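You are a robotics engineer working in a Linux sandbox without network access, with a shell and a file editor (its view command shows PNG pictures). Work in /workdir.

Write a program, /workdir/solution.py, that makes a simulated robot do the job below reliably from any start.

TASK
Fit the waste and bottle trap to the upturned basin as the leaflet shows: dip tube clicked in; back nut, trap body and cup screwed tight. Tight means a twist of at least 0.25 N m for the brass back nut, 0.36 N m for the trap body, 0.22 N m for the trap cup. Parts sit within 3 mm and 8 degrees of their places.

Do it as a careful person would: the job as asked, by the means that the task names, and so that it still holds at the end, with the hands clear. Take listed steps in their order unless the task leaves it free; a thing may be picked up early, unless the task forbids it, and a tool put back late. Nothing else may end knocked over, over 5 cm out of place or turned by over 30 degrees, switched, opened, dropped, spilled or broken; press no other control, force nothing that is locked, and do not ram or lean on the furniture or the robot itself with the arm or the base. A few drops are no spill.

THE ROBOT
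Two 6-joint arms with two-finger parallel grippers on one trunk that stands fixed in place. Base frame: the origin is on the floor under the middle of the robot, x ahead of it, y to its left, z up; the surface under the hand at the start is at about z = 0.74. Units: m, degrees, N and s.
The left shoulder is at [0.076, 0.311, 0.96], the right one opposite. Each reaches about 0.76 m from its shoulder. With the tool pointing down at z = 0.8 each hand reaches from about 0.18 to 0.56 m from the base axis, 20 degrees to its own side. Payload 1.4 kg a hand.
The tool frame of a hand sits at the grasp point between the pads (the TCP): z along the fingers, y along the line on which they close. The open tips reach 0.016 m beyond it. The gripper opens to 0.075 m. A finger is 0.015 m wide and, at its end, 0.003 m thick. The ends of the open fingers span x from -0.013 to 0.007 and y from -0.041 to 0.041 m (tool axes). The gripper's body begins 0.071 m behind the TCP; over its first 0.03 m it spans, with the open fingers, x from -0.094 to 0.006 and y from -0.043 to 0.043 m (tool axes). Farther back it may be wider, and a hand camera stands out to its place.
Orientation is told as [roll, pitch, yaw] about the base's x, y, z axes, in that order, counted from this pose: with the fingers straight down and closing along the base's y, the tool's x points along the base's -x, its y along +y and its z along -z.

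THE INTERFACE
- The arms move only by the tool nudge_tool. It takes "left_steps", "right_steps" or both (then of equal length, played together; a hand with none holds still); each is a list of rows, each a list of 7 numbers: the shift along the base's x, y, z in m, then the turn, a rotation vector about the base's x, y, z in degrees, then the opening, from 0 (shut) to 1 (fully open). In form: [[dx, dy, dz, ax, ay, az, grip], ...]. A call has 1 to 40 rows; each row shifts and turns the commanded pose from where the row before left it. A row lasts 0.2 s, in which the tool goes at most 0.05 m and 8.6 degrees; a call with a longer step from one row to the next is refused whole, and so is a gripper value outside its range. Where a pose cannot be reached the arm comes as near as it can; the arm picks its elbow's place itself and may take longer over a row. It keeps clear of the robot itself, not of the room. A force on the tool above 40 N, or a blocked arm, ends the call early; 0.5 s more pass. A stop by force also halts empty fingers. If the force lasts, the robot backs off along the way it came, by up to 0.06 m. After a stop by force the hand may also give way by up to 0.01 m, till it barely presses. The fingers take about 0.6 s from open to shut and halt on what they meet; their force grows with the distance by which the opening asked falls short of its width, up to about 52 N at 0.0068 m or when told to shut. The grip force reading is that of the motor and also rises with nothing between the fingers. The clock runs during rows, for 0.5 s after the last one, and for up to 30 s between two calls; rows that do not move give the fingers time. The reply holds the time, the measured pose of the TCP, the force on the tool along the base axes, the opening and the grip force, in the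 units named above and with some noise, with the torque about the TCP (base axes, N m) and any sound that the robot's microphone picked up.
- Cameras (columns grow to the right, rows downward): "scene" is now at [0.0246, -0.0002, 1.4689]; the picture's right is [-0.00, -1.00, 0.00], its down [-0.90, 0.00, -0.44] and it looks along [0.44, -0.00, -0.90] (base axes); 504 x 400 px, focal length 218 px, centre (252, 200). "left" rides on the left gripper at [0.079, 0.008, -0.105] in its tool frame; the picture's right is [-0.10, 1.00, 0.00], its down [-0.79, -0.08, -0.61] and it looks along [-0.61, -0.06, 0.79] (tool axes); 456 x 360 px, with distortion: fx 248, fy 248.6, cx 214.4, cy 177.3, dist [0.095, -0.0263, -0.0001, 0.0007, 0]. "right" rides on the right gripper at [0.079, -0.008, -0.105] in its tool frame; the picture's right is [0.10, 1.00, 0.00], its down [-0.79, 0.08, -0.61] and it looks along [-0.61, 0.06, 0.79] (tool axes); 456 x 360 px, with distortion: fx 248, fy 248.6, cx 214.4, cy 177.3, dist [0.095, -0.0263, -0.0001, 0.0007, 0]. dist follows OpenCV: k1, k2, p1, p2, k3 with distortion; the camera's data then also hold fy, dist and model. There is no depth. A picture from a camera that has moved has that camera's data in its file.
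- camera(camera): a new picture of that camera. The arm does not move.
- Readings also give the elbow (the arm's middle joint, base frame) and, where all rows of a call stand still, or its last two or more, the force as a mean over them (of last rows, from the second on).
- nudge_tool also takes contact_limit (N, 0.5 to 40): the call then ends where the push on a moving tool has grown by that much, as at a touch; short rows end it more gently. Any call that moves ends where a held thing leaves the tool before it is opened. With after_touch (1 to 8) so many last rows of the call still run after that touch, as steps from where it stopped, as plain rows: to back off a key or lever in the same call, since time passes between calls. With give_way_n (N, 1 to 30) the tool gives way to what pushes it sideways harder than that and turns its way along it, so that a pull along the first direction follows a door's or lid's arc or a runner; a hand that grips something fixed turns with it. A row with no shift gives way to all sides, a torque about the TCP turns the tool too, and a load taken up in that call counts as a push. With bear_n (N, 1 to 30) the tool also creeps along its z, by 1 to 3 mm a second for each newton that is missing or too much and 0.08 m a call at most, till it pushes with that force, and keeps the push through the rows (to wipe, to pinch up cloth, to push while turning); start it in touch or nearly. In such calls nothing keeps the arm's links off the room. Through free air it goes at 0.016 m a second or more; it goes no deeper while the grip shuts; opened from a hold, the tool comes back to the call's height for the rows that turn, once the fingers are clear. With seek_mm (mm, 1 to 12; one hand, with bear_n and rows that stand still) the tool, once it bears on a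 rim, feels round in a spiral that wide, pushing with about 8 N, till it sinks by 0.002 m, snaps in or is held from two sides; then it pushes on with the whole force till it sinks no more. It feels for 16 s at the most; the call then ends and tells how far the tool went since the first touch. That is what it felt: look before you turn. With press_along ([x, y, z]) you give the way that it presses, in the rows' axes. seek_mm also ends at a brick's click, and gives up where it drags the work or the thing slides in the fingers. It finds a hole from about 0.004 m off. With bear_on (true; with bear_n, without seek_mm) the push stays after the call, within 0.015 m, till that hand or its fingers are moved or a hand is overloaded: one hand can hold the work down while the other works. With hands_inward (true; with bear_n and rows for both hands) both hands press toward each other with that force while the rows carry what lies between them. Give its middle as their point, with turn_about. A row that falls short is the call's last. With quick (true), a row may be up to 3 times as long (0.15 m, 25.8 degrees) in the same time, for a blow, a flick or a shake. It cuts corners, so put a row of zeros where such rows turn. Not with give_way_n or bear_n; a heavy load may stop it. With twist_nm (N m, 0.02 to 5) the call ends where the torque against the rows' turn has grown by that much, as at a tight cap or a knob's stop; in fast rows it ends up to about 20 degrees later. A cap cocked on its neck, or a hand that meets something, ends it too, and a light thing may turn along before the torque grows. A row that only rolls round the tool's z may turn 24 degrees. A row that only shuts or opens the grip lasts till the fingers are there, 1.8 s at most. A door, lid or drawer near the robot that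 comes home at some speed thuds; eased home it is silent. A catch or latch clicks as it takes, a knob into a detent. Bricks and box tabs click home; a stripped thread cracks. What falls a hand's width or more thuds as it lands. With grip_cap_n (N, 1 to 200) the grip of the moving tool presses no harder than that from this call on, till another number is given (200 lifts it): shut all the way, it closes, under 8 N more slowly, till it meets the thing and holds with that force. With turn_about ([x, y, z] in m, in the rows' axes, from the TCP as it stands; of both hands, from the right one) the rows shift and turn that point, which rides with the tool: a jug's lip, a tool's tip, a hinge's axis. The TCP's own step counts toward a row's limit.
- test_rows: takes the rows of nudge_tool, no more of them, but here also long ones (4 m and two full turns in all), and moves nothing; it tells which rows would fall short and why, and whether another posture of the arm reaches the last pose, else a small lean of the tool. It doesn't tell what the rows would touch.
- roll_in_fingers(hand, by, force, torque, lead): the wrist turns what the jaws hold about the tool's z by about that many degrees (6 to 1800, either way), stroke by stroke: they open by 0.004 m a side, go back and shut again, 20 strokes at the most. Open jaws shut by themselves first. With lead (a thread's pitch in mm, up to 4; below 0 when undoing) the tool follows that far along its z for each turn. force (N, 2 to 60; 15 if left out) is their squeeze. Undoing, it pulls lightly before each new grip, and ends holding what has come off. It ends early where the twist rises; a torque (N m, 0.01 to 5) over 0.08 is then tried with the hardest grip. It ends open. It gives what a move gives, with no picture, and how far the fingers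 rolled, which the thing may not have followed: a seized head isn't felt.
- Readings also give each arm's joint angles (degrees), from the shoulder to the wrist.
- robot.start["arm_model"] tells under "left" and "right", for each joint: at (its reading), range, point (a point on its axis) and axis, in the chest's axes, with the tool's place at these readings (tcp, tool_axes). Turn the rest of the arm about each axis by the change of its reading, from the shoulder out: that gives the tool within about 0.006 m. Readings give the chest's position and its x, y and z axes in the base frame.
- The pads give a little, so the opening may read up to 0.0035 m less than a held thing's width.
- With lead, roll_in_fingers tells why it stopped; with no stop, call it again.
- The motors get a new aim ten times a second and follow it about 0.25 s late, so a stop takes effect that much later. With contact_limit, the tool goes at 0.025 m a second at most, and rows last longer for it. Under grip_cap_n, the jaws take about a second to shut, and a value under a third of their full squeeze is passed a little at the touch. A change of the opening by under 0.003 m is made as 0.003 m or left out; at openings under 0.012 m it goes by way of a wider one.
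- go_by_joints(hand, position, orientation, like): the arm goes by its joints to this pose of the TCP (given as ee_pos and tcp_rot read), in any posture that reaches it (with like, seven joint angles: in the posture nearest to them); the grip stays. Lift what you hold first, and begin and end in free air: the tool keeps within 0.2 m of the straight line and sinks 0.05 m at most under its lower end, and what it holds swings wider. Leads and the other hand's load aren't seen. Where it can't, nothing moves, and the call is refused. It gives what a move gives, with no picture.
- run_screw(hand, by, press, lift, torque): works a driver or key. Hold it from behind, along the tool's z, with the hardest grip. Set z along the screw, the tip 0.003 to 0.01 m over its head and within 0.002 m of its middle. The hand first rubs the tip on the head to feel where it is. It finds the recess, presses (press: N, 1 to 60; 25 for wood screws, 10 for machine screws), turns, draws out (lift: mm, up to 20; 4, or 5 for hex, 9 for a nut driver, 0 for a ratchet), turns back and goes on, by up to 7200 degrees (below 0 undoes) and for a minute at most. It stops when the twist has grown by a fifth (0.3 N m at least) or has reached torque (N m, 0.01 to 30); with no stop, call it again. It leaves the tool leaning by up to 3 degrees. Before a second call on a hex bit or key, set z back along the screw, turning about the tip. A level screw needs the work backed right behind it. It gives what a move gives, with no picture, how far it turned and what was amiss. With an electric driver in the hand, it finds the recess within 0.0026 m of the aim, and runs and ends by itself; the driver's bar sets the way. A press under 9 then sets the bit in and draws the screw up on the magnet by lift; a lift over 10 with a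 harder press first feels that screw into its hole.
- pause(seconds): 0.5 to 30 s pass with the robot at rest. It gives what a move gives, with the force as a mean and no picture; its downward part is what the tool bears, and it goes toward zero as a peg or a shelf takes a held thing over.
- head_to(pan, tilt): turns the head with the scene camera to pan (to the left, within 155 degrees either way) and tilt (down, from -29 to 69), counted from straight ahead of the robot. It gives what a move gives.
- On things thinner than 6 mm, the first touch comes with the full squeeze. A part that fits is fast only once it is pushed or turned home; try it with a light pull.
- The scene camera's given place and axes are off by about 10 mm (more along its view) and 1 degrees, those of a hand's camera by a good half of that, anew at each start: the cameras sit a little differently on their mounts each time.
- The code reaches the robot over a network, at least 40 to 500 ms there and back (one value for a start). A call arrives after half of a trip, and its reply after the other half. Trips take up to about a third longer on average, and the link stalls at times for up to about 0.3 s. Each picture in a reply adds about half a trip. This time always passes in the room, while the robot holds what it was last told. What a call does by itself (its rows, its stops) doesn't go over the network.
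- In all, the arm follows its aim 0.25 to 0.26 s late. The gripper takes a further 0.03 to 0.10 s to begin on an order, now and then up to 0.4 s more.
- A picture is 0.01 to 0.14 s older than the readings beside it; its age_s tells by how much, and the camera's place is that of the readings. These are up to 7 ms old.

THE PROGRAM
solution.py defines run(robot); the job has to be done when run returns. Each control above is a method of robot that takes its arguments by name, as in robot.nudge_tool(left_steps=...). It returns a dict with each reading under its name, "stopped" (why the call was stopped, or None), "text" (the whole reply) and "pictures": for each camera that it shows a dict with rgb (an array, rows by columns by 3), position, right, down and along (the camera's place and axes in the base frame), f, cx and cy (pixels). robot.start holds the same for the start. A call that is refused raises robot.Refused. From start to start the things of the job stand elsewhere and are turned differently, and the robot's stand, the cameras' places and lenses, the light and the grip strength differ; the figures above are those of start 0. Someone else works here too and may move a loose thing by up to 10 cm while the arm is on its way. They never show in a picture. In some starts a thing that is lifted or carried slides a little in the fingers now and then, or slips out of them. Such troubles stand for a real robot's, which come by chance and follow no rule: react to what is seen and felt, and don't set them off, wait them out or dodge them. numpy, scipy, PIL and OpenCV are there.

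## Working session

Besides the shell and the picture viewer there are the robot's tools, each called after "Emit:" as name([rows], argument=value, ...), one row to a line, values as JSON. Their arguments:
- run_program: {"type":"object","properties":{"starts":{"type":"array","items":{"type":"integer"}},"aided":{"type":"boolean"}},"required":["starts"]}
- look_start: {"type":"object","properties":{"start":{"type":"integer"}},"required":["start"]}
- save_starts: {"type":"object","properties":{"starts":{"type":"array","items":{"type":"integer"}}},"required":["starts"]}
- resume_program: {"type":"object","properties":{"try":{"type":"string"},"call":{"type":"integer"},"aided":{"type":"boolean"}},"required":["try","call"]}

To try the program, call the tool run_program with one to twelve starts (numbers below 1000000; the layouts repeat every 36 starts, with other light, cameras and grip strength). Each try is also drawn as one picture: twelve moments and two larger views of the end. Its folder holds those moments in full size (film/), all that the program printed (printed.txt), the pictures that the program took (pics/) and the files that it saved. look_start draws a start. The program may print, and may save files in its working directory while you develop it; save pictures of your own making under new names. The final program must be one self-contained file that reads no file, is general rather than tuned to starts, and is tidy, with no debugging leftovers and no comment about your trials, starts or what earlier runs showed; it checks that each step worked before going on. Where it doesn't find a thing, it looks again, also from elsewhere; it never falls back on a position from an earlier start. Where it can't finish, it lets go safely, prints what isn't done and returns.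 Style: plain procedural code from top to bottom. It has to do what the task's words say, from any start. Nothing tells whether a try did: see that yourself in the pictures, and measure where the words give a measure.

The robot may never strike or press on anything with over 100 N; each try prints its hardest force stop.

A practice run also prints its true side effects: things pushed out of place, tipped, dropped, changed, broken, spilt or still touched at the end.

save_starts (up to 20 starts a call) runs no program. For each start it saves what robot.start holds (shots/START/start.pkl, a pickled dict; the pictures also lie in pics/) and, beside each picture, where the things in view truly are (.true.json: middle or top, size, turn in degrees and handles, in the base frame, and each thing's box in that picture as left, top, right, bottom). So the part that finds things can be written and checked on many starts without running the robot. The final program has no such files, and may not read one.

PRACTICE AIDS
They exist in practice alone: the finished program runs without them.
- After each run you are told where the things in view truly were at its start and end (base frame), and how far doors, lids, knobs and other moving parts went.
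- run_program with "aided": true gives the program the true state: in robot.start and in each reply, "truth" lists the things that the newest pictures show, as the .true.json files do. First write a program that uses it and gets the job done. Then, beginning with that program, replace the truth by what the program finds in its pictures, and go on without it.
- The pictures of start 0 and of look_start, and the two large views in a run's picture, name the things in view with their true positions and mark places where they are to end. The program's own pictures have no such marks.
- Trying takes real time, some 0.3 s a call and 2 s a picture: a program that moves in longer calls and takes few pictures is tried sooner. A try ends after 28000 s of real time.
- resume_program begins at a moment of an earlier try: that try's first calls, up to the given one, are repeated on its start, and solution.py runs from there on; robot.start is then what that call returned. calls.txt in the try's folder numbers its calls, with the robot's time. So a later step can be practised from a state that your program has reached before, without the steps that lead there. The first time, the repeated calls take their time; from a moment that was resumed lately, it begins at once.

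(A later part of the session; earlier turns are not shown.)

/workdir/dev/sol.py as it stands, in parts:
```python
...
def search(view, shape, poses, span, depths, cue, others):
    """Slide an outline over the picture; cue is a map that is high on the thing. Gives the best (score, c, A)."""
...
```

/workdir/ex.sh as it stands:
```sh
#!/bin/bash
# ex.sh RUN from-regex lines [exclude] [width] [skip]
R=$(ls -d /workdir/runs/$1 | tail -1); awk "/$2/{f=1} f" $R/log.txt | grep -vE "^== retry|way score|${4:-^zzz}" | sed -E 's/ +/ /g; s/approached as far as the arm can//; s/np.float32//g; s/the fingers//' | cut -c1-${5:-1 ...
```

View /workdir/dev/z.png

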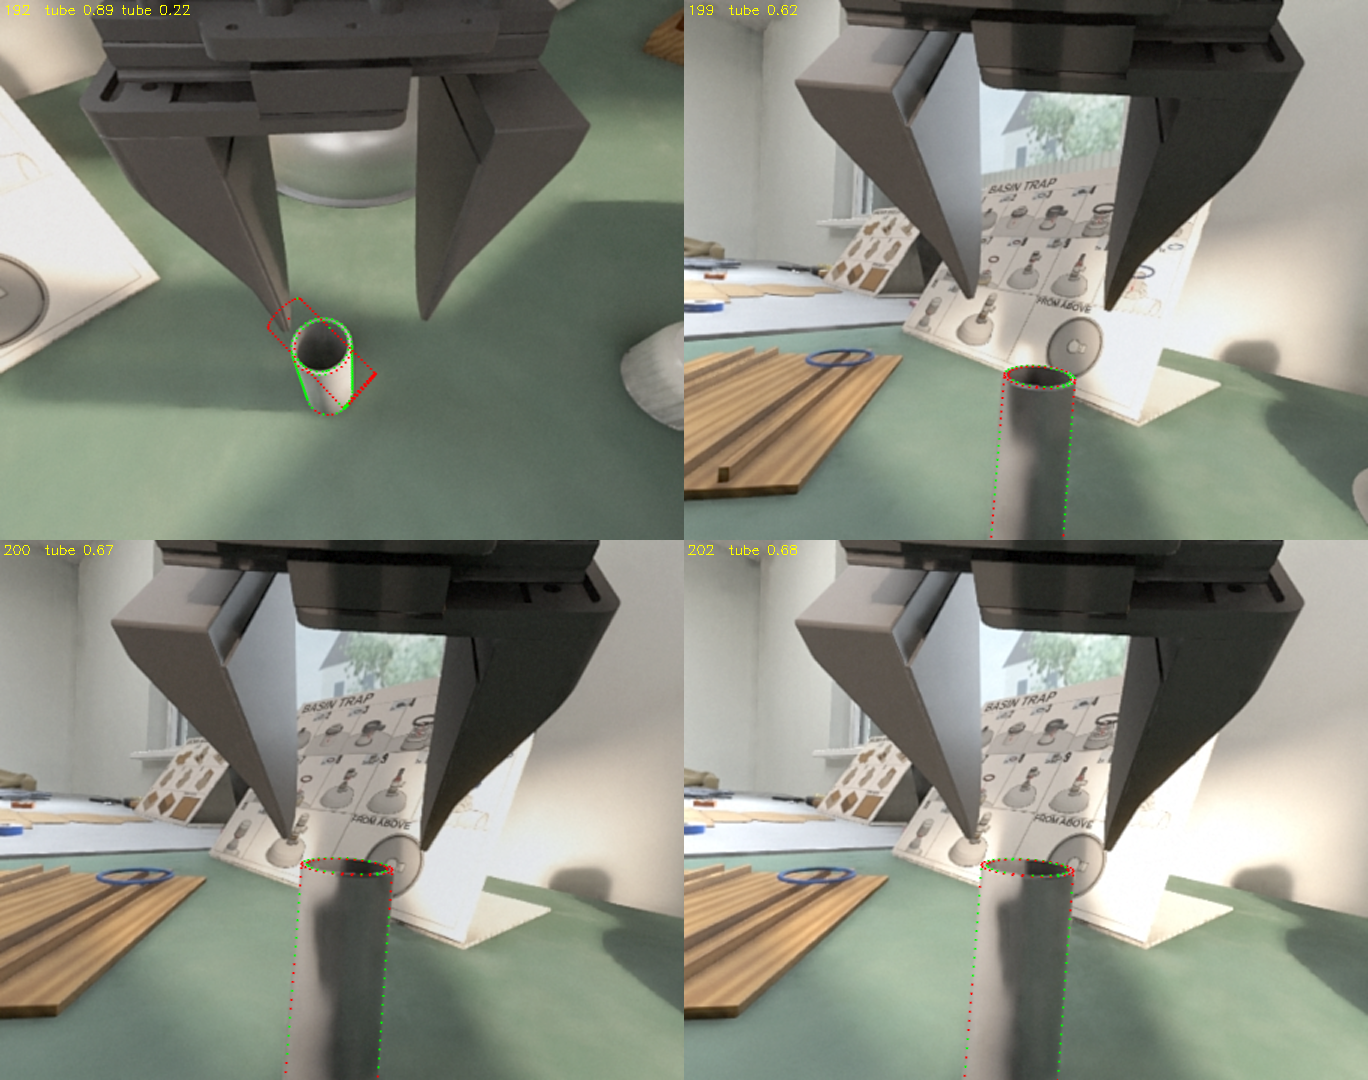

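```bash
cd /workdir; sed -n '/^def agreement(/,/^def search/p;/^def off_table(/,/^FINGER /p' src/s2_vision.py; sed -n '/^def read_table(/,/^def /p' src/s4_find.py
```

```text
def agreement(view, shape, c, A):
    """How well a shape covers what is not table there, and nothing else: 1 at best, or where the table is not read."""
    if 'off' not in view:
        return 1.0
    covered, free = shadow(view, shape, c, A), view['free'] > 0
    core = (cv2.erode(covered, np.ones((3, 3))) > 0) & free
    whole = cv2.fillConvexPoly(covered.copy(), cv2.convexHull(cv2.findNonZero(covered)), 1) if covered.any() else covered
    around = (cv2.dilate(whole, np.ones((17, 17))) > cv2.dilate(whole, np.ones((5, 5)))) & free
    thing, bare = view['off'] > 1, view['bare']
    gain = thing[core & bare].sum() - thing[around & bare].sum() + 0.6 * (core & ~bare).sum()
    return gain / max(core.sum(), 0.3 * covered.sum(), 10)


def search(view, shape, poses, span, depths, cue, others):
def off_table(view, area):
    """How far each pixel's tint is from the green of the table: 1 and more on things. area: where the table may be."""
    tint = np.dstack([view['warm'], view['cool']])
    green = area & (tint.sum(2) < np.percentile(tint.sum(2)[area], 25))
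    usual = np.median(tint[green], 0)
    for _ in range(3):
        weight = cv2.GaussianBlur(green.astype(np.float32), (0, 0), 14)[..., None]
        local = (cv2.GaussianBlur(tint * green[..., None], (0, 0), 14) + 0.01 * usual) / (weight + 0.01)
        off = ((tint - np.minimum(local, usual + 0.1)) / [0.1, 0.16]).max(2)
        green = area & (cv2.erode((off < 0.6).astype(np.uint8), np.ones((3, 3))) > 0)
    return off.astype(np.float32)


# ---------------------------------------------------------------- hand cameras and the arms' errors

FINGER = np.array([(-38.6, 0, -30.6), (-18.9, 0, 0), (-5.9, 0, 14.8), (-2.4, 0, 15.6), (6, 1.5, 19.3),
def read_table(view):
    """Adds to a view what differs from the table's green, and where the bare table should be seen."""
    rows, columns = np.indices(view['grey'].shape)
    X = on_level(view, np.dstack([columns, rows]), TABLE)
    past_plate = gap_to_plate(X + (view['eye'] - X) * np.clip((0.857 - TABLE) / (view['eye'][2] - TABLE), 0, 1)) > 0.006
    free = view['free'] * past_plate
    area = (abs(X[..., 0] - 0.45) < 0.3) & (abs(X[..., 1]) < 0.8) & (free > 0)
    bare = on_grid(S['edge'], X) > 0 if 'edge' in S else np.ones_like(area)
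    if 'basin' in S['things']:
        sight_lines = X[..., None, :] + (view['eye'] - X)[..., None, :] * np.linspace(0.02, 0.7, 12)[:, None]
        bare &= (distance(SHAPE['basin'], *S['things']['basin'], sight_lines).min(-1) > 0.008) & (board_shadow(view) == 0)
    return dict(view, off=off_table(view, area), bare=bare, free=free)


def from_above(values, height=0.0):
```

```bash
cd /workdir; ./ex.sh 090_start38 '== tube call' 36 'viewpoint|stack |truly' 130; grep -n 'stopped\|TROUBLE' runs/090_start38/log.txt | cut -c1-150 | head -20
```

```text
== tube call 776 t1996 12:56 cpu 80
 plan tube right cost 53/45 tilt 46 hd -22 -> [500.0 -240.0] up
 seen 140 tube 0.64 0.86 raw z 757.0 lean 89.9 [733.9 -83.6 757.0] {off -1 -5 0 y-94/175}
 seen 141 tube 0.67 0.85 raw z 756.5 lean 89.8 [733.9 -83.7 756.5] {off -2 -5 0 y-94/175}
 held 142 0.64 [1.0 -0.2 0.4] tip 0.2 w 30.9 
 held 143 0.70 [0.2 -0.2 0.3] tip 1.2 w 30.7 
 plan tube right cost 6/0 tilt 40 hd 2
 NOT seen 144 tube 0.78 0.19 None {off -3 -6 0 y-53/9}
 find again tube [504.8 -241.3 740.0] [492.8 -240.2 777.4] [734.0 -83.7 756.0]
 seen 145 tube 0.57 0.60 raw z 725.8 lean 1.8 [507.1 -231.8 739.2] {off -1 3 -1 y-53/0}
 plan tube right cost 6/0 tilt 40 hd 2
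 NOT seen 146 tube 0.84 0.25 None {off -1 3 -1 y-53/10}
 find again tube [507.1 -231.8 739.2] [504.8 -241.3 740.0] [492.8 -240.2 777.4] [734.0 -83.7 756.0]
 seen 147 tube 0.79 0.59 raw z 737.6 lean 0.6 [503.4 -234.3 739.6] {off -5 1 -0 y-53/0}
 plan tube right cost 6/0 tilt 40 hd 1
 NOT seen 148 tube 0.84 0.24 None {off -5 1 -0 y-53/9}
 find again tube [503.4 -234.3 739.6] [507.1 -231.8 739.2] [504.8 -241.3 740.0] [492.8 -240.2 777.4]
 nothing 149 at [463.4 -234.3 756.1] 0.29 0.56 False
 seen 150 tube 0.36 0.71 raw z 795.0 lean 86.1 [753.1 -47.3 795.0] {off 278 235 -24 y-53/168}
 TROUBLE the tube is out of reach
 find again tube [824.8 -7.8 756.0] [503.4 -234.3 739.6] [507.1 -231.8 739.2] [504.8 -241.3 740.0]
 nothing 151 at [784.8 -7.8 756.1] 0.45 0.50 False
 seen 152 tube 0.61 0.60 raw z 724.4 lean 1.8 [508.8 -236.5 738.8] {off 1 -1 -1 y-53/0}
 plan tube right cost 6/0 tilt 40 hd 2
 NOT seen 153 tube 0.84 0.24 None {off 1 -1 -1 y-53/9}
 find again tube [508.8 -236.5 738.8] [824.8 -7.8 756.0] [503.4 -234.3 739.6] [507.1 -231.8 739.2]
 seen 154 tube 0.78 0.57 raw z 737.8 lean 0.5 [503.2 -234.7 739.6] {off -5 0 -0 y-53/0}
 plan tube right cost 6/0 tilt 40 hd 2
 NOT seen 155 tube 0.80 0.24 None {off -5 0 -0 y-53/10}
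 find again tube [503.2 -234.7 739.6] [508.8 -236.5 738.8] [824.8 -7.8 756.0] [503.4 -234.3 739.6]
 seen 156 tube 0.63 0.56 raw z 723.7 lean 0.5 [506.0 -235.6 738.6] {off -2 -1 -1 y-53/0}
 plan tube right cost 6/0 tilt 40 hd 2
 NOT seen 157 tube 0.78 0.21 None {off -2 -1 -1 y-53/10}
 find again tube [506.0 -235.6 738.6] [503.2 -234.7 739.6] [508.8 -236.5 738.8] [824.8 -7.8 756.0]
 seen 158 tube 0.65 0.55 raw z 723.4 lean 0.2 [505.5 -235.8 738.4] {off -2 -1 -2 y-53/0}
 plan tube right cost 6/0 tilt 40 hd 2
49:   !! c104 stopped in row 6 (right hand): the force on the tool passed its limit at 40 N (the readings are from after the stop)
51: TROUBLE the hand does not get down to the collar
65: TROUBLE the collar does not stay where it is seen
208:   !! c574 stopped in row 11 (right hand): the held thing left the tool
210: TROUBLE the body slipped out of the fingers
231:   !! c767 stopped in row 5 (right hand): twist
255: TROUBLE the tube is out of reach
277: TROUBLE the tube is out of reach
286: TROUBLE the tube is out of reach
312: TROUBLE the tube does not stay where it is seen
326: TROUBLE the tube is out of reach
330: TROUBLE the tube is out of reach
349: TROUBLE the tube is out of reach
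364: TROUBLE the tube is out of reach
```

```bash
cd /workdir; cat src/s5_grasp.py | sed -n '/^def room_cost/,$p'
```

```text
def room_cost(hand, key, p, R, across):
    """What it costs in lack of room to have the open and the shut fingers at these poses."""
    qs, cost = solve(hand, p, R), np.zeros(len(p))
    for size in np.unique(across):
        these = across == size
        near, ground = room(hand, qs[these], hand_points(opening_for(size)))
        shut = hand_points(max(SQUEEZED.get(kind(key), size - 0.002), PAST_RAILS + 0.002))
        ground = np.minimum(ground, gap_to_ground(in_room(shut[shut[:, 3] == 0], p[these], R[these])).min(1))
        arm = np.min(np.add(room(hand, qs[these], shut[shut[:, 3] > 0], [key]), [[0], [0.012]]), 0)
        cost[these] = 2000 * (0.005 - near).clip(0) + 8000 * (-0.004 - near).clip(0) + 3000 * (0.002 - ground).clip(0) + 500 * (0.024 - arm).clip(0)
    return cost


def grasps(hand, key):
    """The best grasp of each style by which a hand can take a part where it is."""
    name, (c, A) = kind(key), S['things'][key]
    options = (lying_grasps if is_lying(name, A) else overturned_grasps if is_overturned(name, A) else upright_grasps)(name, c, A)
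    cost = options[4] + posture_cost(hand, *options[:2])
    p, R, across, style, _, c, A, cost = [v[np.isfinite(cost)] for v in (*options, cost)]
    if not len(p):
        return []
    cost += room_cost(hand, key, p, R, across) + 0.01 * abs(wrap(heading_of(R) - bearing(hand, p)))
    eye = p + R @ S['mount'][hand][0] + UP * 0.045
    cost += 8 * (gap_to_plate(eye[:, None] + (c - eye)[:, None] * np.linspace(0, 0.6, 13)[:, None]).min(1) < 0.008)
    for failed in S['failed']:
        cost += 6 * (np.einsum('nij,ij->n', R, failed) > 2.9)
    best = [np.flatnonzero(style == s)[cost[style == s].argmin()] for s in np.unique(style)]
    return [dict(hand=hand, cost=cost[i], across=across[i], part=(c[i], A[i]), hold=((c[i] - p[i]) @ R[i], R[i].T @ A[i]))
            for i in best]


def tool_at(hold, c, A):
    """The tool pose at which a part that is held like this has the pose (c, A)."""
    R = A @ hold[1].T
    return c - R @ hold[0], R


def tool_over(hold, foot, heading):
    """The tool pose with this heading at which the held part stands upright at foot."""
    up = hold[1][:, 2]
    R = tilted(heading, np.degrees(np.arctan2(-up[0], -up[2])))
    R = turn(np.cross(R @ up, UP)) @ R
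    return foot - R @ hold[0], R


def fitting_cost(hand, key, hold):
    """How awkward it is to set a part on the waste when it is held like this."""
    axis = S['things']['waste'][0]
    p, R = tool_over(hold, at_height(axis, SEAT[key]), bearing(hand, axis) + HEADING + np.array([10, 0, -20]))
    tilt = np.degrees(np.arctan2(-hold[1][0, 2], -hold[1][2, 2]))
    awkward = ((tilt - 15) / 10) ** 2 + 3 * max(0, tilt - 50) * (key in THREAD_START)
    return awkward + 2 * posture_cost(hand, p, R, (0, TOP[key] + 0.04 - SEAT[key])).max()


def best_tilts(key):
    """For each hand, the cost and the tilt of the grasp that would suit the waste best."""
    name, best = kind(key), {}
    for hand in SIDE:
        holds = [(tilt, *pinch_pose(name, np.zeros(3), 0, tilt, TIPS[name][0])) for tilt in range(0, 56, 5)]
        best[hand] = min((fitting_cost(hand, key, (-p @ R, R.T)), tilt) for tilt, p, R in holds)
    return best


def free_spots(key):
    """Places where a part can be put down, and how much each lacks in room."""
    X = GRID[::5, ::5].reshape(-1, 3)
    c, A = S['board']
    gap = np.min([gap_to_things(X + UP * 0.005, [key]), on_grid(S['edge'], X) + 0.015,
                  np.linalg.norm((abs((X - c) @ A)[:, :2] - BOARD).clip(0), axis=1)], 0)
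    wanted = 0.095 if kind(key) in ('body', 'collar', 'tube') else 0.075
    return X[gap > wanted - 0.035], 250 * (wanted - gap[gap > wanted - 0.035]).clip(0)


def spread(spots, cost, count):
    """The cheapest spots that are not too near each other, with their costs."""
    cost, chosen = cost.copy(), []
    while np.isfinite(cost).any() and len(chosen) < count:
        chosen.append((spots[cost.argmin()], cost.min()))
        cost[apart(spots, chosen[-1][0]) < 0.05] = np.inf
    return chosen


def destinations(key):
    """Poses on the table from which a part would be easy to go on with, and their costs."""
    name, (c, A), (spots, cost) = kind(key), S['things'][key], free_spots(key)
    cost, Y = cost + 4 * apart(spots, c), yawed(np.arange(0, 360, 15))
    onward = np.min([awkward + posture_cost(hand, *pinch_pose(name, spots, bearing(hand, spots), tilt, TIPS[name][-1]))
                     + 20 * abs(apart(spots, SHOULDER[hand]) - 0.33 - 0.003 * tilt)
                     for hand, (awkward, tilt) in best_tilts(key).items()], 0)
    drop = UP * max(0, 0.001 - TIPS[name][0])
    poses = [(spot + drop, A1, total) for spot, total in spread(spots, cost + onward.clip(0, 60), 40) for A1 in Y]
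    if name == 'nut':  # let go steeply on its edge, it falls on its flange
        poses += [(spot + UP * 0.054, A1 @ turn([np.radians(66), 0, 0]), total + 25)
                  for spot, total in spread(spots, cost + onward.clip(0, 60) / 2, 20) for A1 in Y]
    if is_overturned(name, A):
        for hand, shoulder in SHOULDER.items():  # from here it can be tipped toward the robot
            poses += [(*overturned(name, spot, A1), total + 50 + abs(wrap(yaw_of(A1[:, 1]) - bearing(hand, spot))) / 3)
                      for spot, total in spread(spots, cost + 100 * abs(apart(spots, shoulder) - 0.48), 6) for A1 in Y]
    if name in DROOP:
        c0, A0 = lying_at(name, np.zeros(3), 0)
        p0, R0, _, _, usual, _, _ = end_grasps(*part_ends(name, c0, A0)[0])
        p0, R0 = p0[usual.argmin()], R0[usual.argmin()]
        reach = np.min([abs(apart(spots, shoulder) - 0.45) for shoulder in SHOULDER.values()], 0)
        for spot, total in spread(spots, cost + 40 * reach, 20):
            spot = at_height(spot, 0)
            onward = np.min([posture_cost(hand, spot + Y @ p0, Y @ R0) + abs(wrap(heading_of(Y @ R0) - bearing(hand, spot))) / 10
                             for hand in SIDE], 0)
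            poses += zip(spot + Y @ c0, Y @ A0, total + onward + 25)
    return [np.array(v) for v in zip(*poses)]


def plan_shift(key, options):
    """The best of these grasps for moving a part to a better place, with that place: (cost, grasp, c, A)."""
    poses, moves = destinations(key), []
    for grasp in sorted(options, key=lambda g: g['cost'])[:80] if poses else ():
        hand, (c, A, cost) = grasp['hand'], poses
        if moves and grasp['cost'] + cost.min() > min(move[0] for move in moves):
            break
        p, R = tool_at(grasp['hold'], c, A)
        cost = cost + posture_cost(hand, p, R) + 100 * (R[:, 2, 2] + 0.5).clip(0) + 0.01 * abs(wrap(heading_of(R) - bearing(hand, p)))
        best = np.argsort(cost)[:40]
        best = best[np.isfinite(cost[best])]
        if len(best):
            parked = S['things'].pop(key)
            total = grasp['cost'] + cost[best] + room_cost(hand, key, p[best], R[best], np.full(len(best), grasp['across']))
            S['things'][key] = parked
            moves.append((total.min(), grasp, c[best[total.argmin()]], A[best[total.argmin()]]))
    return min(moves, key=lambda move: move[0], default=(np.inf, None, None, None))


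def plan_move(key, shunned):
    """How to take a part, and where to put it down first if it can't go straight to the waste. shunned: extra cost by hand."""
    options = [dict(grasp, cost=grasp['cost'] + shunned[hand]) for hand in SIDE for grasp in grasps(hand, key)]
    fallen = is_lying(kind(key), S['things'][key][1]) or is_overturned(kind(key), S['things'][key][1])
    direct = [(g['cost'] + fitting_cost(g['hand'], key, g['hold']), g) for g in options if not fallen]
    cost, grasp = min(direct, key=lambda d: d[0], default=(np.inf, None))
    place = None
    if cost > 15 and not (kind(key) in ('rubber', 'blue') and apart(S['things'][key][0], on_axis(0)) < 0.02):
        shifted = plan_shift(key, options)
        if shifted[0] + 15 < cost:
            cost, grasp, *place = shifted
    if cost > 150:
        return None, None
    R = tool_at(grasp['hold'], *grasp['part'])[1]  # dev
    say(' plan', key, grasp['hand'], 'cost %.0f/%.0f tilt %.0f hd %.0f' % (cost, grasp['cost'], lean_of(R[:, 2]) * np.sign(-R[2, 0]), wrap(heading_of(R) - bearing(grasp['hand'], grasp['part'][0]))), *(['->', mm(place[0][:2]), 'lying' if is_lying(kind(key), place[1]) else 'up'] if place else []))  # dev
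    return grasp, place
```

```bash
cd /workdir; grep -h 'NOT seen' runs/0[7-9]*/log.txt | sed -E 's/np.float32//g; s/ +/ /g' | awk '$5>0.5 && $6<=0.55 {print $4,$5,$6,$8,$9,$10,$11}' | sort | uniq | awk '{k=$1; n[k]++; if(n[k]<=8) print}' ; echo; grep -H 'nothing' runs/0[7-9]*/log.txt | sed -E 's/ +/ /g; s/runs.//; s/.log.txt://' | awk '$8>0.55 && $9<=0.55' | cut -c1-90 | head -20
```

```text
first rubber 0.28 None {off 65 -40
second rubber 0.09 None {off 30 -114
second rubber 0.18 None {off 356 -211
second rubber 0.19 None {off 363 -210
second rubber 0.38 ((0.023448706), (-0.08117628)) {off -70
second rubber 0.49 ((0.037217975), (-0.05969286)) {off -67
tube 0.61 0.51 {off 3 -9 0
tube 0.61 0.53 {off -4 1 -0
tube 0.62 0.53 {off -4 -0 -0
tube 0.63 0.52 {off -4 0 -0
tube 0.64 0.53 {off -4 -1 -0
tube 0.64 0.53 {off -4 0 -0
tube 0.64 0.54 {off -4 -0 -0
tube 0.66 0.45 {off 1 8 -0

072_start0 nothing 61 at [202.6 -12.0 740.0] 0.66 0.43 False None
072_start0 nothing 66 at [220.0 -8.0 740.0] 0.63 0.43 False None
072_start0 nothing 68 at [200.0 20.0 740.0] 0.67 0.39 False None
072_start6 nothing 69 at [246.2 -266.3 740.0] 0.62 0.39 False None
072_start6 nothing 71 at [256.0 -256.0 740.0] 0.69 0.38 False None
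072_start6 nothing 77 at [200.0 -300.0 740.0] 0.70 0.38 False None
072_start6 nothing 92 at [246.2 -266.3 740.0] 0.65 0.38 False None
072_start6 nothing 94 at [256.0 -256.0 740.0] 0.65 0.35 False None
072_start6 nothing 100 at [200.0 -300.0 740.0] 0.64 0.32 False None
080_start13 nothing 9 at [463.2 78.7 809.8] 0.78 0.38 False
080_start13 nothing 50 at [340.0 -620.0 740.0] 0.73 0.12 False
080_start13 nothing 58 at [463.2 78.7 809.8] 0.82 0.40 False
081_start10 nothing 42 at [536.0 100.0 739.5] 0.64 0.41 False
082_start23 nothing 72 at [480.0 340.0 754.0] 0.58 0.02 False
084_start22 nothing 102 at [351.3 151.4 810.0] 0.81 0.50 False
```

```bash
cd /workdir; ./ex.sh 090_start53 '== red call' 44 'viewpoint|stack |truly|nothing' 130
```

```text
== red call 426 t1140 12:48 cpu 36
 plan red left cost 2/2 tilt 15 hd 82
 seen 81 red 0.56 1.00 raw z 750.8 lean 1.3 [464.0 430.6 753.0] {off -12 10 -1 y-80/99}
 seen 82 red 0.59 1.00 raw z 750.7 lean 1.2 [464.4 429.1 751.9] {off -12 8 -2 y-80/99}
 held 83 0.55 [4.3 -0.1 -4.9] tip 11.7 w 26.7 
 !! c439 stopped in row 39 (left hand): the held thing left the tool
 held 84 0.00 [0.0 0.0 0.0] tip 0.0 w 24.5 unseen
 TROUBLE the red slipped out of 
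 find again red [329.7 18.9 790.5] [462.2 425.8 801.8] [464.4 429.1 751.9]
 seen 85 red 0.37 1.00 raw z 744.5 lean 7.5 [367.3 -26.2 740.0] {off 13 -23 -31 y172/0}
 plan red left cost 11/11 tilt 15 hd -3
 NOT seen 86 red 0.22 1.00 None {off 13 -23 -31 y172/-49}
 find again red [367.3 -26.2 740.0] [329.7 18.9 790.5] [462.2 425.8 801.8] [464.4 429.1 751.9]
 seen 87 red 0.73 1.00 raw z 776.7 lean 8.1 [354.1 3.9 750.1] {off 0 7 -21 y172/0}
 plan red left cost 0/0 tilt 15 hd -4
 NOT seen 88 red 0.18 1.00 None {off 0 7 -21 y172/-49}
 find again red [354.1 3.9 750.1] [367.3 -26.2 740.0] [329.7 18.9 790.5] [462.2 425.8 801.8]
 seen 89 red 0.51 1.00 raw z 750.8 lean 4.3 [363.8 -22.0 740.4] {off 10 -19 -31 y172/0}
 plan red left cost 10/10 tilt 15 hd -4
 NOT seen 90 red 0.22 1.00 None {off 10 -19 -31 y172/-50}
 find again red [363.8 -22.0 740.4] [354.1 3.9 750.1] [367.3 -26.2 740.0] [329.7 18.9 790.5]
 seen 91 red 0.74 1.00 raw z 773.5 lean 5.8 [354.0 2.3 748.5] {off -0 5 -23 y172/0}
 plan red left cost 0/0 tilt 15 hd -4
 NOT seen 92 red 0.23 1.00 None {off -0 5 -23 y172/-49}
 find again red [354.0 2.3 748.5] [363.8 -22.0 740.4] [354.1 3.9 750.1] [367.3 -26.2 740.0]
board [425.8 2.8 740.0] 130 0.71
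 seen 111 red 0.31 1.00 raw z 764.4 lean 4.3 [673.4 -143.0 740.1] {off 319 -140 -31 y172/-1}
 plan red right cost 35/33 tilt 45 hd 15 -> [340.0 20.0] up
 NOT seen 112 red 0.06 1.00 None {off 319 -140 -31 y172/28}
 find again red [673.4 -143.0 740.1] [354.0 2.3 748.5] [363.8 -22.0 740.4] [354.1 3.9 750.1]
 seen 113 red 0.31 1.00 raw z 750.9 lean 0.2 [668.1 -144.7 740.1] {off 314 -142 -31 y172/0}
 plan red right cost 26/24 tilt 45 hd 26 -> [340.0 20.0] up
 NOT seen 114 red 0.07 1.00 None {off 314 -142 -31 y172/40}
 TROUBLE the red does not stay where it is seen
 find again red [668.1 -144.7 740.1] [673.4 -143.0 740.1] [354.0 2.3 748.5] [363.8 -22.0 740.4]
 seen 115 red 0.31 1.00 raw z 753.6 lean 1.0 [668.2 -145.2 740.1] {off 314 -142 -31 y172/0}
 plan red right cost 41/27 tilt 53 hd -44
 NOT seen 116 red 0.07 1.00 None {off 316 -132 -31 y180/-29}
 find again red [668.2 -145.2 740.1] [668.1 -144.7 740.1] [673.4 -143.0 740.1] [354.0 2.3 748.5]
board [418.2 -2.0 740.0] 138 0.65
 seen 126 red 0.48 1.00 raw z 764.9 lean 16.7 [644.9 -150.1 764.9] {off 295 -137 -6 y-180/-60}
 plan red right cost 15/0 tilt 47 hd -26
 NOT seen 127 red 0.09 1.00 None {off 295 -137 -6 y-180/-9}
 find again red [644.9 -150.1 764.9] [668.2 -145.2 740.1] [668.1 -144.7 740.1] [673.4 -143.0 740.1]
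```

```bash
cd /workdir; python3 dev/show.py 090_start53 2 1.3 0 82 83 84 87; grep -n 'RAIL\|PAST_RAILS\|^SQUEEZED\|^BOARD\|^TIPS\|^ACROSS\|^FORCE' src/s[2345]*.py | cut -c1-190 | head -30
```

```text
src/s3_room.py:13:BOARD = np.array([0.125, 0.092])  # half its length and width
src/s3_room.py:14:ROW, RAIL = 0.046, 0.011  # a row of washers from the board's middle, a rail from its row's middle
src/s3_room.py:60:    rails = np.maximum(np.maximum(along - BOARD[0], abs(abs(across - ROW) - RAIL) - 0.0028), height - 0.014)
src/s4_find.py:4:RAIL_TOP = 0.754
src/s4_find.py:98:        S['things'][key] = at_height(middle + A[:, :2] @ place, RAIL_TOP), np.eye(3)
src/s4_find.py:256:    return np.where((abs((place - c) @ A)[..., :2] < BOARD).all(-1), RAIL_TOP, TABLE)
src/s4_find.py:279:        if key in ON_BOARD and key != but and level_at(c) == RAIL_TOP:
src/s4_find.py:302:    if key in ON_BOARD and level_at(c) == RAIL_TOP and np.linalg.norm(shift) < 0.03:
src/s5_grasp.py:3:ACROSS = dict(rubber=0.059, white=0.059, red=0.04, blue=0.06, collar=0.058, nut=0.053, body=0.052, tube=0.032, cup=0.06)
src/s5_grasp.py:4:SQUEEZED = dict(rubber=0.046, red=0.024, blue=0.0361)  # soft rings are held by pressing them oval
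src/s5_grasp.py:5:PAST_RAILS = 0.029  # fingers that reach down beside the rails shut no farther
src/s5_grasp.py:6:FORCE = dict.fromkeys(ACROSS, 15) | dict(nut=20, body=30, tube=30, cup=30)
src/s5_grasp.py:9:TIPS = dict(rubber=(-0.005, -0.002, 0.001), white=(-0.005, -0.002, 0.0005), red=(-0.005, -0.002, 0.0005), blue=(-0.005, -0.0025),
src/s5_grasp.py:94:        shut = hand_points(max(SQUEEZED.get(kind(key), size - 0.002), PAST_RAILS + 0.002))
```

View /workdir/dev/z.png

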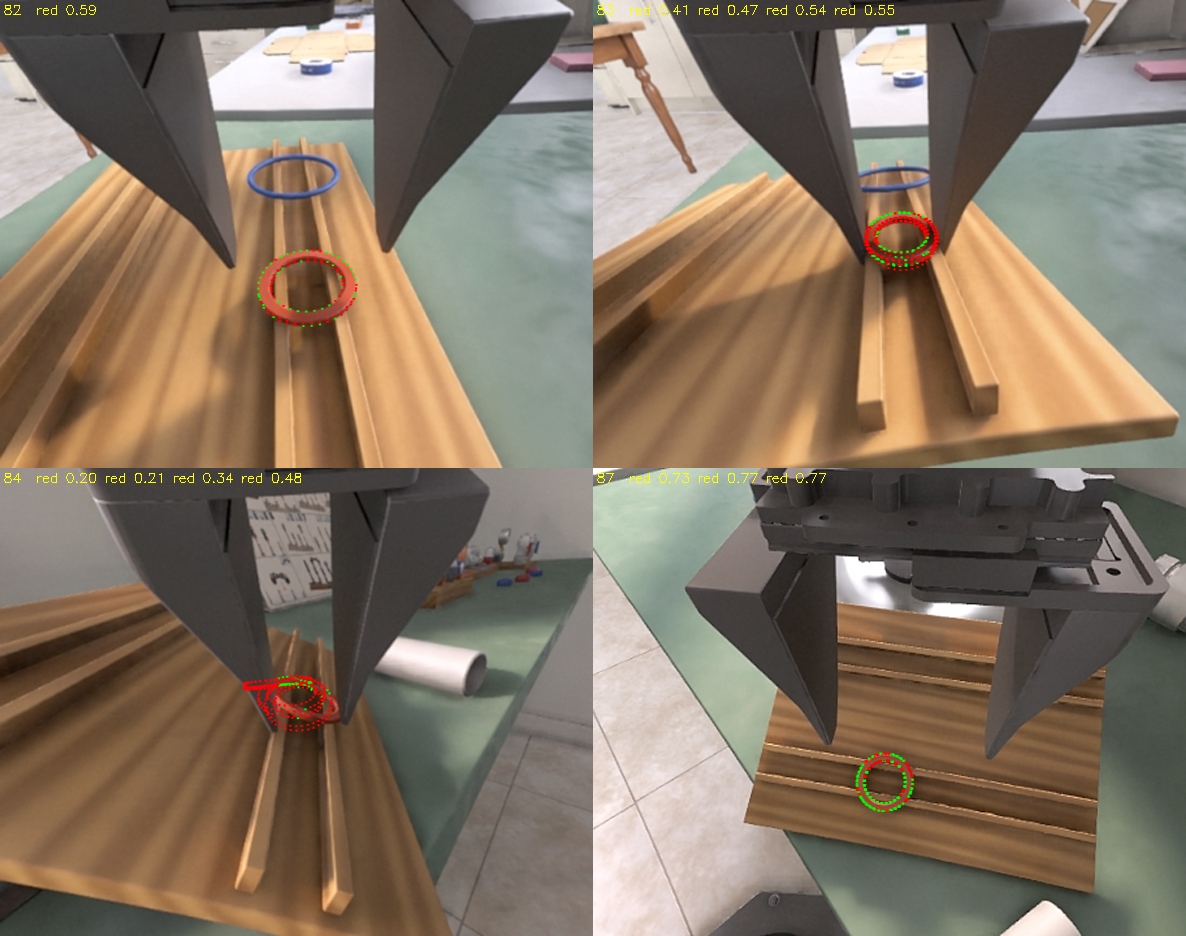

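```bash
cd /workdir; ./ex.sh 090_start39 '== first rubber call' 48 'viewpoint|nothing' 150; python3 dev/show.py 090_start39 3 1 0 18 19 21 27 31 33
```

```text
== first rubber call 43 t109 12:39 cpu 11
 plan first rubber left cost 1/0 tilt 20 hd -25
 seen 15 first rubber 0.79 1.00 raw z 750.7 lean 2.4 [462.2 200.8 753.2] {off -6 4 -1 y-64/-40}
 seen 16 first rubber 0.84 1.00 raw z 752.4 lean 0.9 [462.7 201.4 753.3] {off -5 4 -1 y-64/-41}
 held 17 0.87 [-0.7 -0.0 -0.1] tip 0.3 w 45.5 
 held 18 0.84 [-0.1 -0.0 0.2] tip 0.2 w 45.5 
 waste 18 left 0.94 0.94 [-2.7 0.4 0.0] z 871.9 raw 872.6 b -0.16
 truly {-1 -1 880 t1 y-44}
 held 19 0.80 [-0.1 0.0 0.2] tip 0.2 w 45.5 
 waste 19 left 0.81 0.52 [-3.6 4.3 6.5] z 878.4 raw 878.4 b -0.16
 truly {-4 3 890 t1 y-44}
 held 20 0.78 [-0.1 -0.0 0.1] tip 0.1 w 45.5 
 waste 20 left 0.83 0.42 [-0.8 -0.5 -0.5] z 877.9 raw 877.9 b -0.16
 TROUBLE the first rubber did not go over
 held 21 0.83 [0.1 0.1 -0.2] tip 0.2 w 45.5 
 held 22 0.83 [-0.0 -0.0 0.1] tip 0.2 w 45.5 
 waste 22 left 1.00 1.00 [5.9 -2.5 -6.2] z 871.7 raw 872.4 b -0.14
 truly {2 -1 882 t1 y-44}
 held 23 0.78 [0.1 0.0 -0.2] tip 0.2 w 45.5 
 waste 23 left 0.54 0.27 [0.9 -1.3 1.6] z 873.3 raw 873.3 b -0.14
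 held 24 0.56 [-2.6 -0.7 9.6] tip 23.8 w 58.1 
 truly {6 -1 871 t17 y-51}
 held 25 0.56 [-6.6 0.5 2.7] tip 25.7 w 58.1 
 waste 25 left 0.20 0.00 [0.0 0.0 0.0] z 873.3 raw 869.0 b -0.14
 reanchor [-0.3 -0.2 0.7 2. 0.6 0.2]
 OFF [3.6 -1.5 4.0] [-0.2 0.1 0.6 1.1 0.6 0.2]
 held 26 0.49 [3.3 -1.5 2.0] tip 3.8 w 58.1 unseen
 truly {-4 0 860 t1 y-41}
 held 27 0.41 [-3.2 0.1 -1.8] tip 11.9 w 58.1 
 waste 27 left 0.46 0.23 [-4.7 -7.3 2.9] z 876.2 raw 876.2 b -0.14
 reanchor [-0.5 -0.4 0.6 2.2 1.9 -0.1]
 OFF [3.0 3.5 0.7] [-0.5 -0.6 0.2 0.9 1.4 -0.3]
 held 28 0.51 [5.9 -0.7 3.7] tip 2.0 w 58.1 unseen
 truly {-3 -2 866 t9 y-40}
 held 29 0.51 [9.6 -1.4 -5.4] tip 12.9 w 58.1 
 waste 29 left 0.31 0.00 [3.5 6.9 -5.7] z 870.5 raw 870.5 b -0.14
 OFF [-3.0 -0.3 -1.6] [ 0.1 0.2 -0.2 -0.8 0.8 -0.2]
 held 30 0.44 [0.1 0.1 0.1] tip 3.2 w 57.9 unseen
 truly {2 -1 857 t15 y-37}
 held 31 0.53 [3.6 1.5 -11.6] tip 14.4 w 57.9 
 waste 31 left 0.25 0.00 [0.0 0.0 0.0] z 870.5 raw 871.1 b -0.14
 TROUBLE the first rubber has slid in 
 held 32 0.85 [0.3 -0.2 0.0] tip 0.8 w 57.9 
 held 33 0.76 [5.5 -0.1 3.2] tip 0.7 w 57.9 
 !! c138 stopped in row 5 (left hand): the force on the tool passed its limit at 40 N (the readings are from after the stop)
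 OFF [0.6 40.3 6.1] [-0.7 0.4 0.4 1. 0.7 -1.1]
 plan first rubber left cost 11/10 tilt 25 hd 2
 !! c144 stopped in row 7 (left hand): the force on the tool passed its limit at 56 N (the readings are from after the stop)
```

View /workdir/dev/z.png

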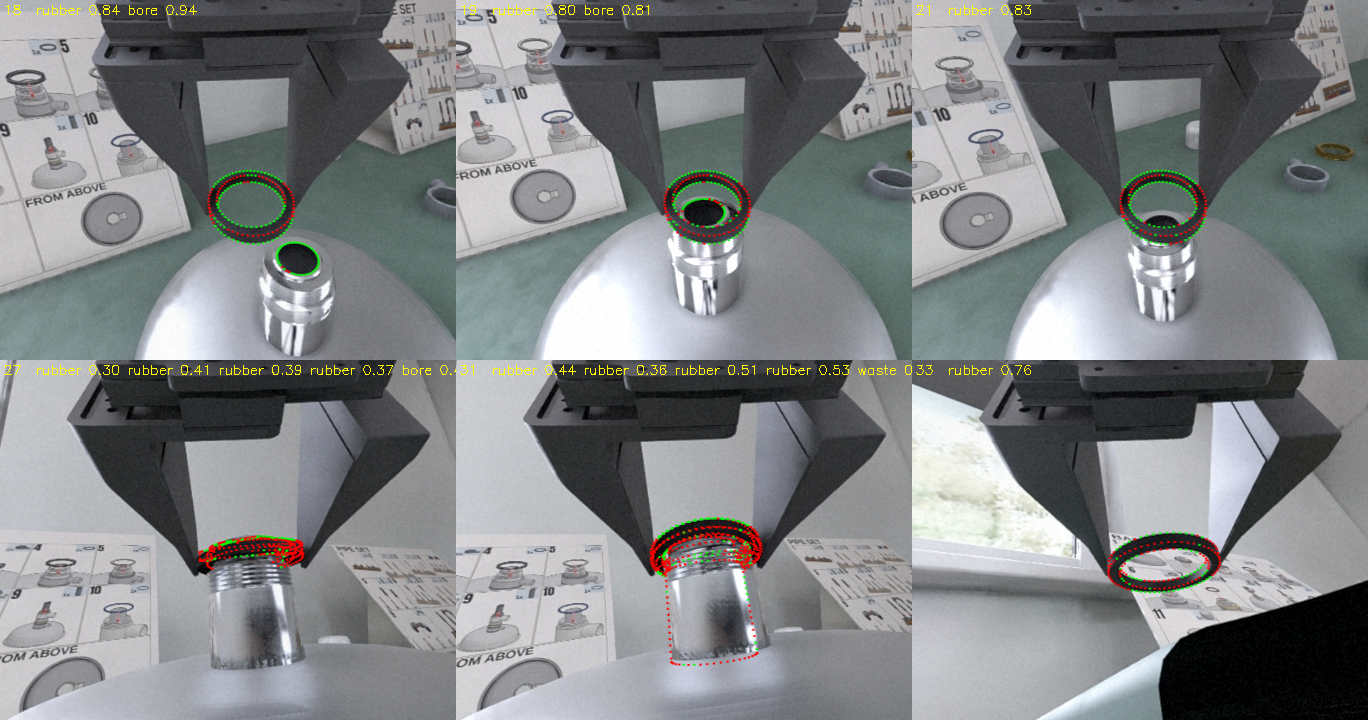

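```bash
cd /workdir; python3 dev/show.py 090_start39 3 4 55 19r 19 20 23r 23 22; sed -n '/^def find_bore(/,/^def off_table/p' src/s2_vision.py; ls runs/090_start39 runs/090_start39/film | head -30 | tr '\n' ' '
```

```text
def find_bore(view, c, span, deep):
    """The waste's bore, a dark disc, near where it is expected. deep: by how much its distance may be off."""
    a = np.arange(48) * np.pi / 24
    spokes, away = np.c_[np.cos(a), np.sin(a), 0 * a], np.linalg.norm(c - view['eye'])
    rim, n = flatten(view, c + BORE * spokes, np.cross(UP, spokes), spokes)
    middle, light = rim.mean(0), np.log(cv2.GaussianBlur(view['grey'], (0, 0), 0.7) + 8)
    m = int(span * view['f'][0] / away) + 1
    shifts, scales = np.stack(combine(*[range(-m, m + 1)] * 2), 1)[:, None], 1 + np.linspace(-6, 6, 5) * deep
    scores = []
    for scale in scales:
        px, within = middle + shifts + (rim - middle) * scale, middle + shifts + (rim - middle) * 0.5
        inner, core = sample(light, px - 1.5 * n), sample(light, within)
        rough = abs(np.c_[inner, core] - np.percentile(core, 30, 1)[:, None]).clip(0, 0.5)
        step = (sample(light, px + 1.5 * n) - inner).clip(None, 0.8) * sample(view['free'], px)
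        scores.append(step.mean(1) - (rough * sample(view['free'], np.hstack([px, within]))).mean(1))
    around = project(view, c + np.vstack([0.018 * spokes[::2] - UP * 0.003, 0.045 * spokes[::4] - UP * 0.062])) + shifts
    green = (sample(view['warm'] + view['cool'], around) < -0.16).mean(1)
    k, i = np.unravel_index(np.argmax(scores - 0.6 * green * (span > CLOSE)), np.shape(scores))
    c = view['eye'] + ray(view, project(view, c) + shifts[i, 0]) * away / scales[k]
    steps = np.arange(-3.5, 3.55, 0.1)
    for _ in range(2):
        rim, n = flatten(view, c + BORE * spokes, np.cross(UP, spokes), spokes)
        free = sample(view['free'], rim) > 0.99
        if free.sum() < 12:
            return dict(c=c, match=0, whole=0)
        rim, n = rim[free], n[free]
        grey = sample(view['grey'] ** 2.2, rim[:, None] + steps[:, None] * n[:, None], cv2.INTER_CUBIC)
        dark = grey[:, 5:15].mean(1, keepdims=True).clip(np.median(grey[:, 5:15]))
        bright = grey[:, 49:57].mean(1, keepdims=True)
        bright = bright.clip(None, np.percentile(bright, 35))
        off = steps[((grey > (dark + bright) / 2) & (steps > -2.45)).argmax(1)] - 0.05
        J, along = slopes(view, c + BORE * spokes[free], n, c)[:, :3], unit(c - view['eye'])
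        d = least_squares(lambda d: np.r_[J @ d / 1000 - off, 0.5 * (along @ (c + d / 1000 - view['eye']) - away) / deep],
                          np.zeros(3), loss='cauchy', f_scale=0.25)
        c = c + d.x / 1000
    good = abs(d.fun[:-1]) < 0.5
    contrast = min(1, scores[k][i] / free.mean() / 0.3)
    fit = dict(c=c, A=np.eye(3), match=contrast * good.sum() / max(free.sum(), 24), whole=good.sum() / len(spokes))
    show_fit(view, 'bore', dict(fit, dbg=(rim, good)))  # dev
    return fit


def off_table(view, area):
runs/090_start39: calls.txt film film.png fits.pkl log.txt pics printed.txt solution.py state_130.pkl state_146.pkl state_153.pkl state_160.pkl state_167.pkl state_174.pkl state_181.pkl state_43.pkl state_70.pkl strokes.pkl v001.pkl v002.pkl v003.pkl v004.pkl v005.pkl v006.pkl v007.pkl v008.pkl v009.pkl v010.pkl v011.pkl 
```

View /workdir/dev/z.png

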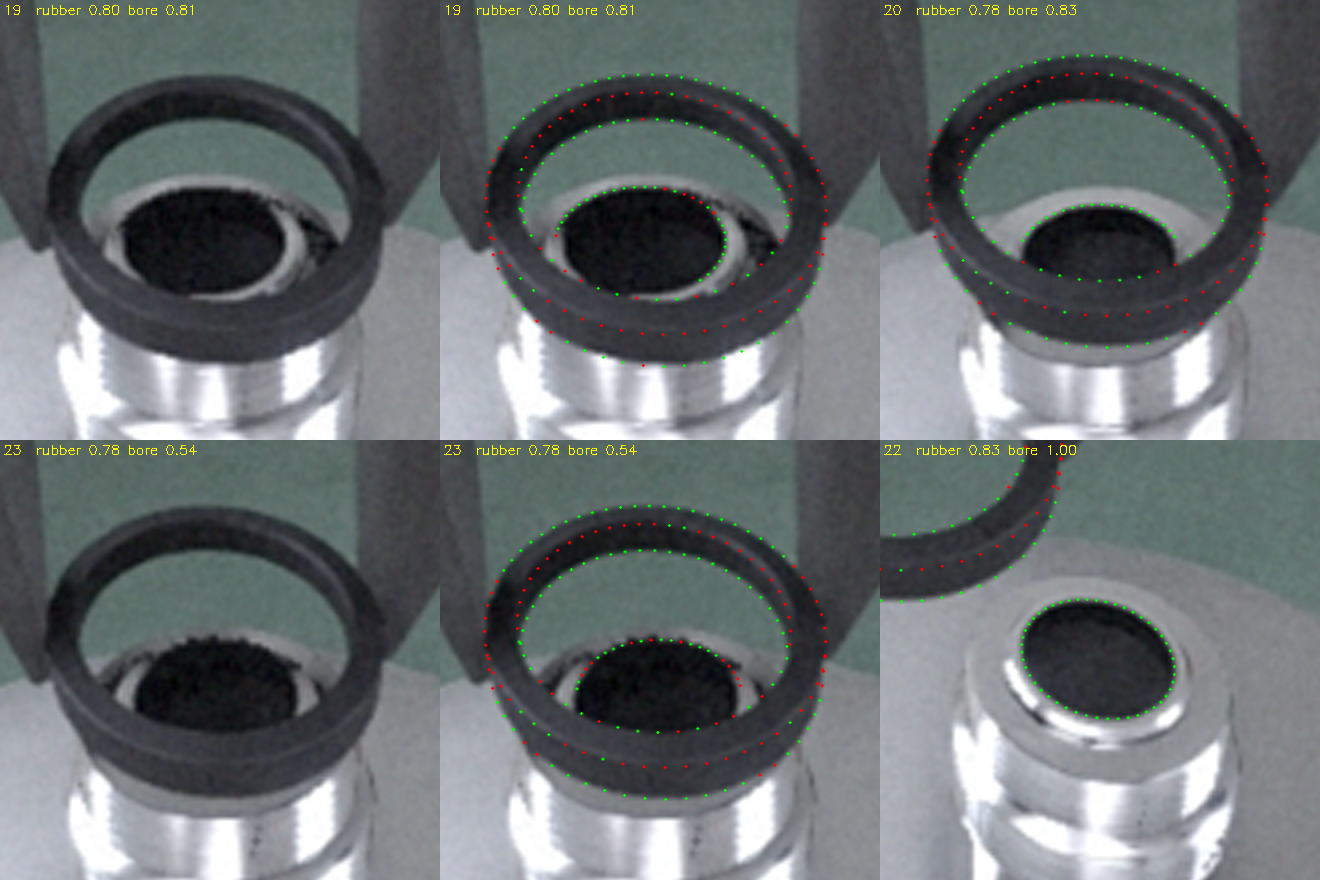

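```bash
cd /workdir; cat > dev/i1.py <<'EOT'
import re,glob,numpy as np,collections
rows=[]
for f in sorted(glob.glob('/workdir/runs/0[89]*/log.txt')):
    L=open(f).read().split('\n'); key=None
    for i,l in enumerate(L):
        m=re.match(r'== (retry )?(first |second )?(\w+) call',l)
        if m: key=m.group(3)
        m=re.search(r'truly \{(-?\d+) (-?\d+) (\d+) t(\d+)',l)
        if m and i+2<len(L):
            w=re.search(r'waste (\d+) \w+ ([\d.]+) ([\d.]+) \[(.*?)\]',L[i+2])
            if w and int(m.group(4))<6:
                rows.append((key,float(w.group(2)),float(w.group(3)),np.array([int(m.group(1)),int(m.group(2))]),np.array(w.group(4).split(),float),int(m.group(3)),f.split('/')[-2],w.group(1)))
for key in ('rubber','collar','white','nut','red','body'):
  for lo,hi in ((0,0.01),(0.01,0.3),(0.3,0.45),(0.45,0.6),(0.6,1.1)):
    r=[x for x in rows if x[0]==key and lo<=x[2]<hi and x[5]>872]
    if r:
        a=np.array([np.linalg.norm(x[3]) for x in r]); b=np.array([np.linalg.norm(x[3]+x[4][:2]) for x in r]); s=np.array([np.linalg.norm(x[4]) for x in r])
        print(key,lo,hi,len(r),'before rms %.1f max %.1f'%(np.sqrt((a**2).mean()),a.max()),'after rms %.1f max %.1f'%(np.sqrt((b**2).mean()),b.max()),'shift rms %.1f max %.1f'%(np.sqrt((s**2).mean()),s.max()))
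print([(x[0],x[6],x[7],x[2],x[3].tolist(),x[4].tolist()) for x in rows if np.linalg.norm(x[4])>3.5 and x[5]>872][:10])
EOT
python3 dev/i1.py
```

```text
rubber 0 0.01 8 before rms 2.1 max 4.5 after rms 1.6 max 3.0 shift rms 1.8 max 4.4
rubber 0.01 0.3 28 before rms 3.2 max 13.0 after rms 3.2 max 13.6 shift rms 1.8 max 3.6
rubber 0.3 0.45 85 before rms 2.6 max 6.3 after rms 2.9 max 13.6 shift rms 3.2 max 17.3
rubber 0.45 0.6 18 before rms 2.3 max 3.6 after rms 3.5 max 7.7 shift rms 4.4 max 9.2
rubber 0.6 1.1 1 before rms 1.4 max 1.4 after rms 1.9 max 1.9 shift rms 0.9 max 0.9
collar 0 0.01 43 before rms 11.3 max 14.4 after rms 11.2 max 14.6 shift rms 1.8 max 3.9
collar 0.01 0.3 5 before rms 13.6 max 16.2 after rms 12.5 max 14.9 shift rms 3.4 max 5.7
collar 0.3 0.45 12 before rms 10.4 max 12.6 after rms 11.3 max 13.2 shift rms 2.4 max 4.5
collar 0.45 0.6 4 before rms 11.4 max 14.4 after rms 9.8 max 11.6 shift rms 3.1 max 4.8
white 0.01 0.3 1 before rms 1.4 max 1.4 after rms 0.7 max 0.7 shift rms 1.8 max 1.8
white 0.3 0.45 1 before rms 5.0 max 5.0 after rms 4.8 max 4.8 shift rms 0.4 max 0.4
white 0.45 0.6 12 before rms 2.7 max 4.5 after rms 2.0 max 3.8 shift rms 2.3 max 4.0
white 0.6 1.1 44 before rms 2.1 max 4.5 after rms 1.5 max 3.1 shift rms 2.0 max 4.2
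nut 0 0.01 21 before rms 3.1 max 6.3 after rms 3.0 max 6.3 shift rms 1.7 max 4.4
nut 0.01 0.3 13 before rms 1.9 max 3.6 after rms 2.3 max 3.7 shift rms 2.5 max 4.6
nut 0.3 0.45 16 before rms 3.4 max 7.6 after rms 2.9 max 7.7 shift rms 2.0 max 4.3
nut 0.45 0.6 7 before rms 3.0 max 4.5 after rms 2.8 max 5.8 shift rms 3.5 max 7.8
nut 0.6 1.1 12 before rms 2.7 max 4.2 after rms 1.8 max 5.3 shift rms 3.8 max 8.5
[('collar', '081_start11', '27', 0.5, [-8, 12], [4.4, -2.0, -0.3]), ('rubber', '081_start17', '19', 0.35, [-1, -4], [1.8, 3.9, 1.9]), ('collar', '081_start17', '31', 0.0, [-13, -4], [1.9, 1.8, 2.9]), ('rubber', '081_start19', '19', 0.4, [-2, -4], [2.0, 2.4, 2.6]), ('rubber', '081_start19', '74', 0.56, [-2, 0], [-3.2, 1.5, 6.0]), ('rubber', '082_start18', '21', 0.44, [0, 0], [-12.9, 4.2, 10.7]), ('collar', '082_start18', '36', 0.0, [-7, -4], [3.1, -1.5, 1.9]), ('nut', '082_start18', '64', 0.25, [0, -1], [-2.6, 2.7, 2.7]), ('nut', '082_start22', '53', 0.38, [3, -2], [-2.5, 1.6, 2.3]), ('rubber', '082_start24', '36', 0.23, [4, 1], [-1.8, -3.1, -0.4])]
```

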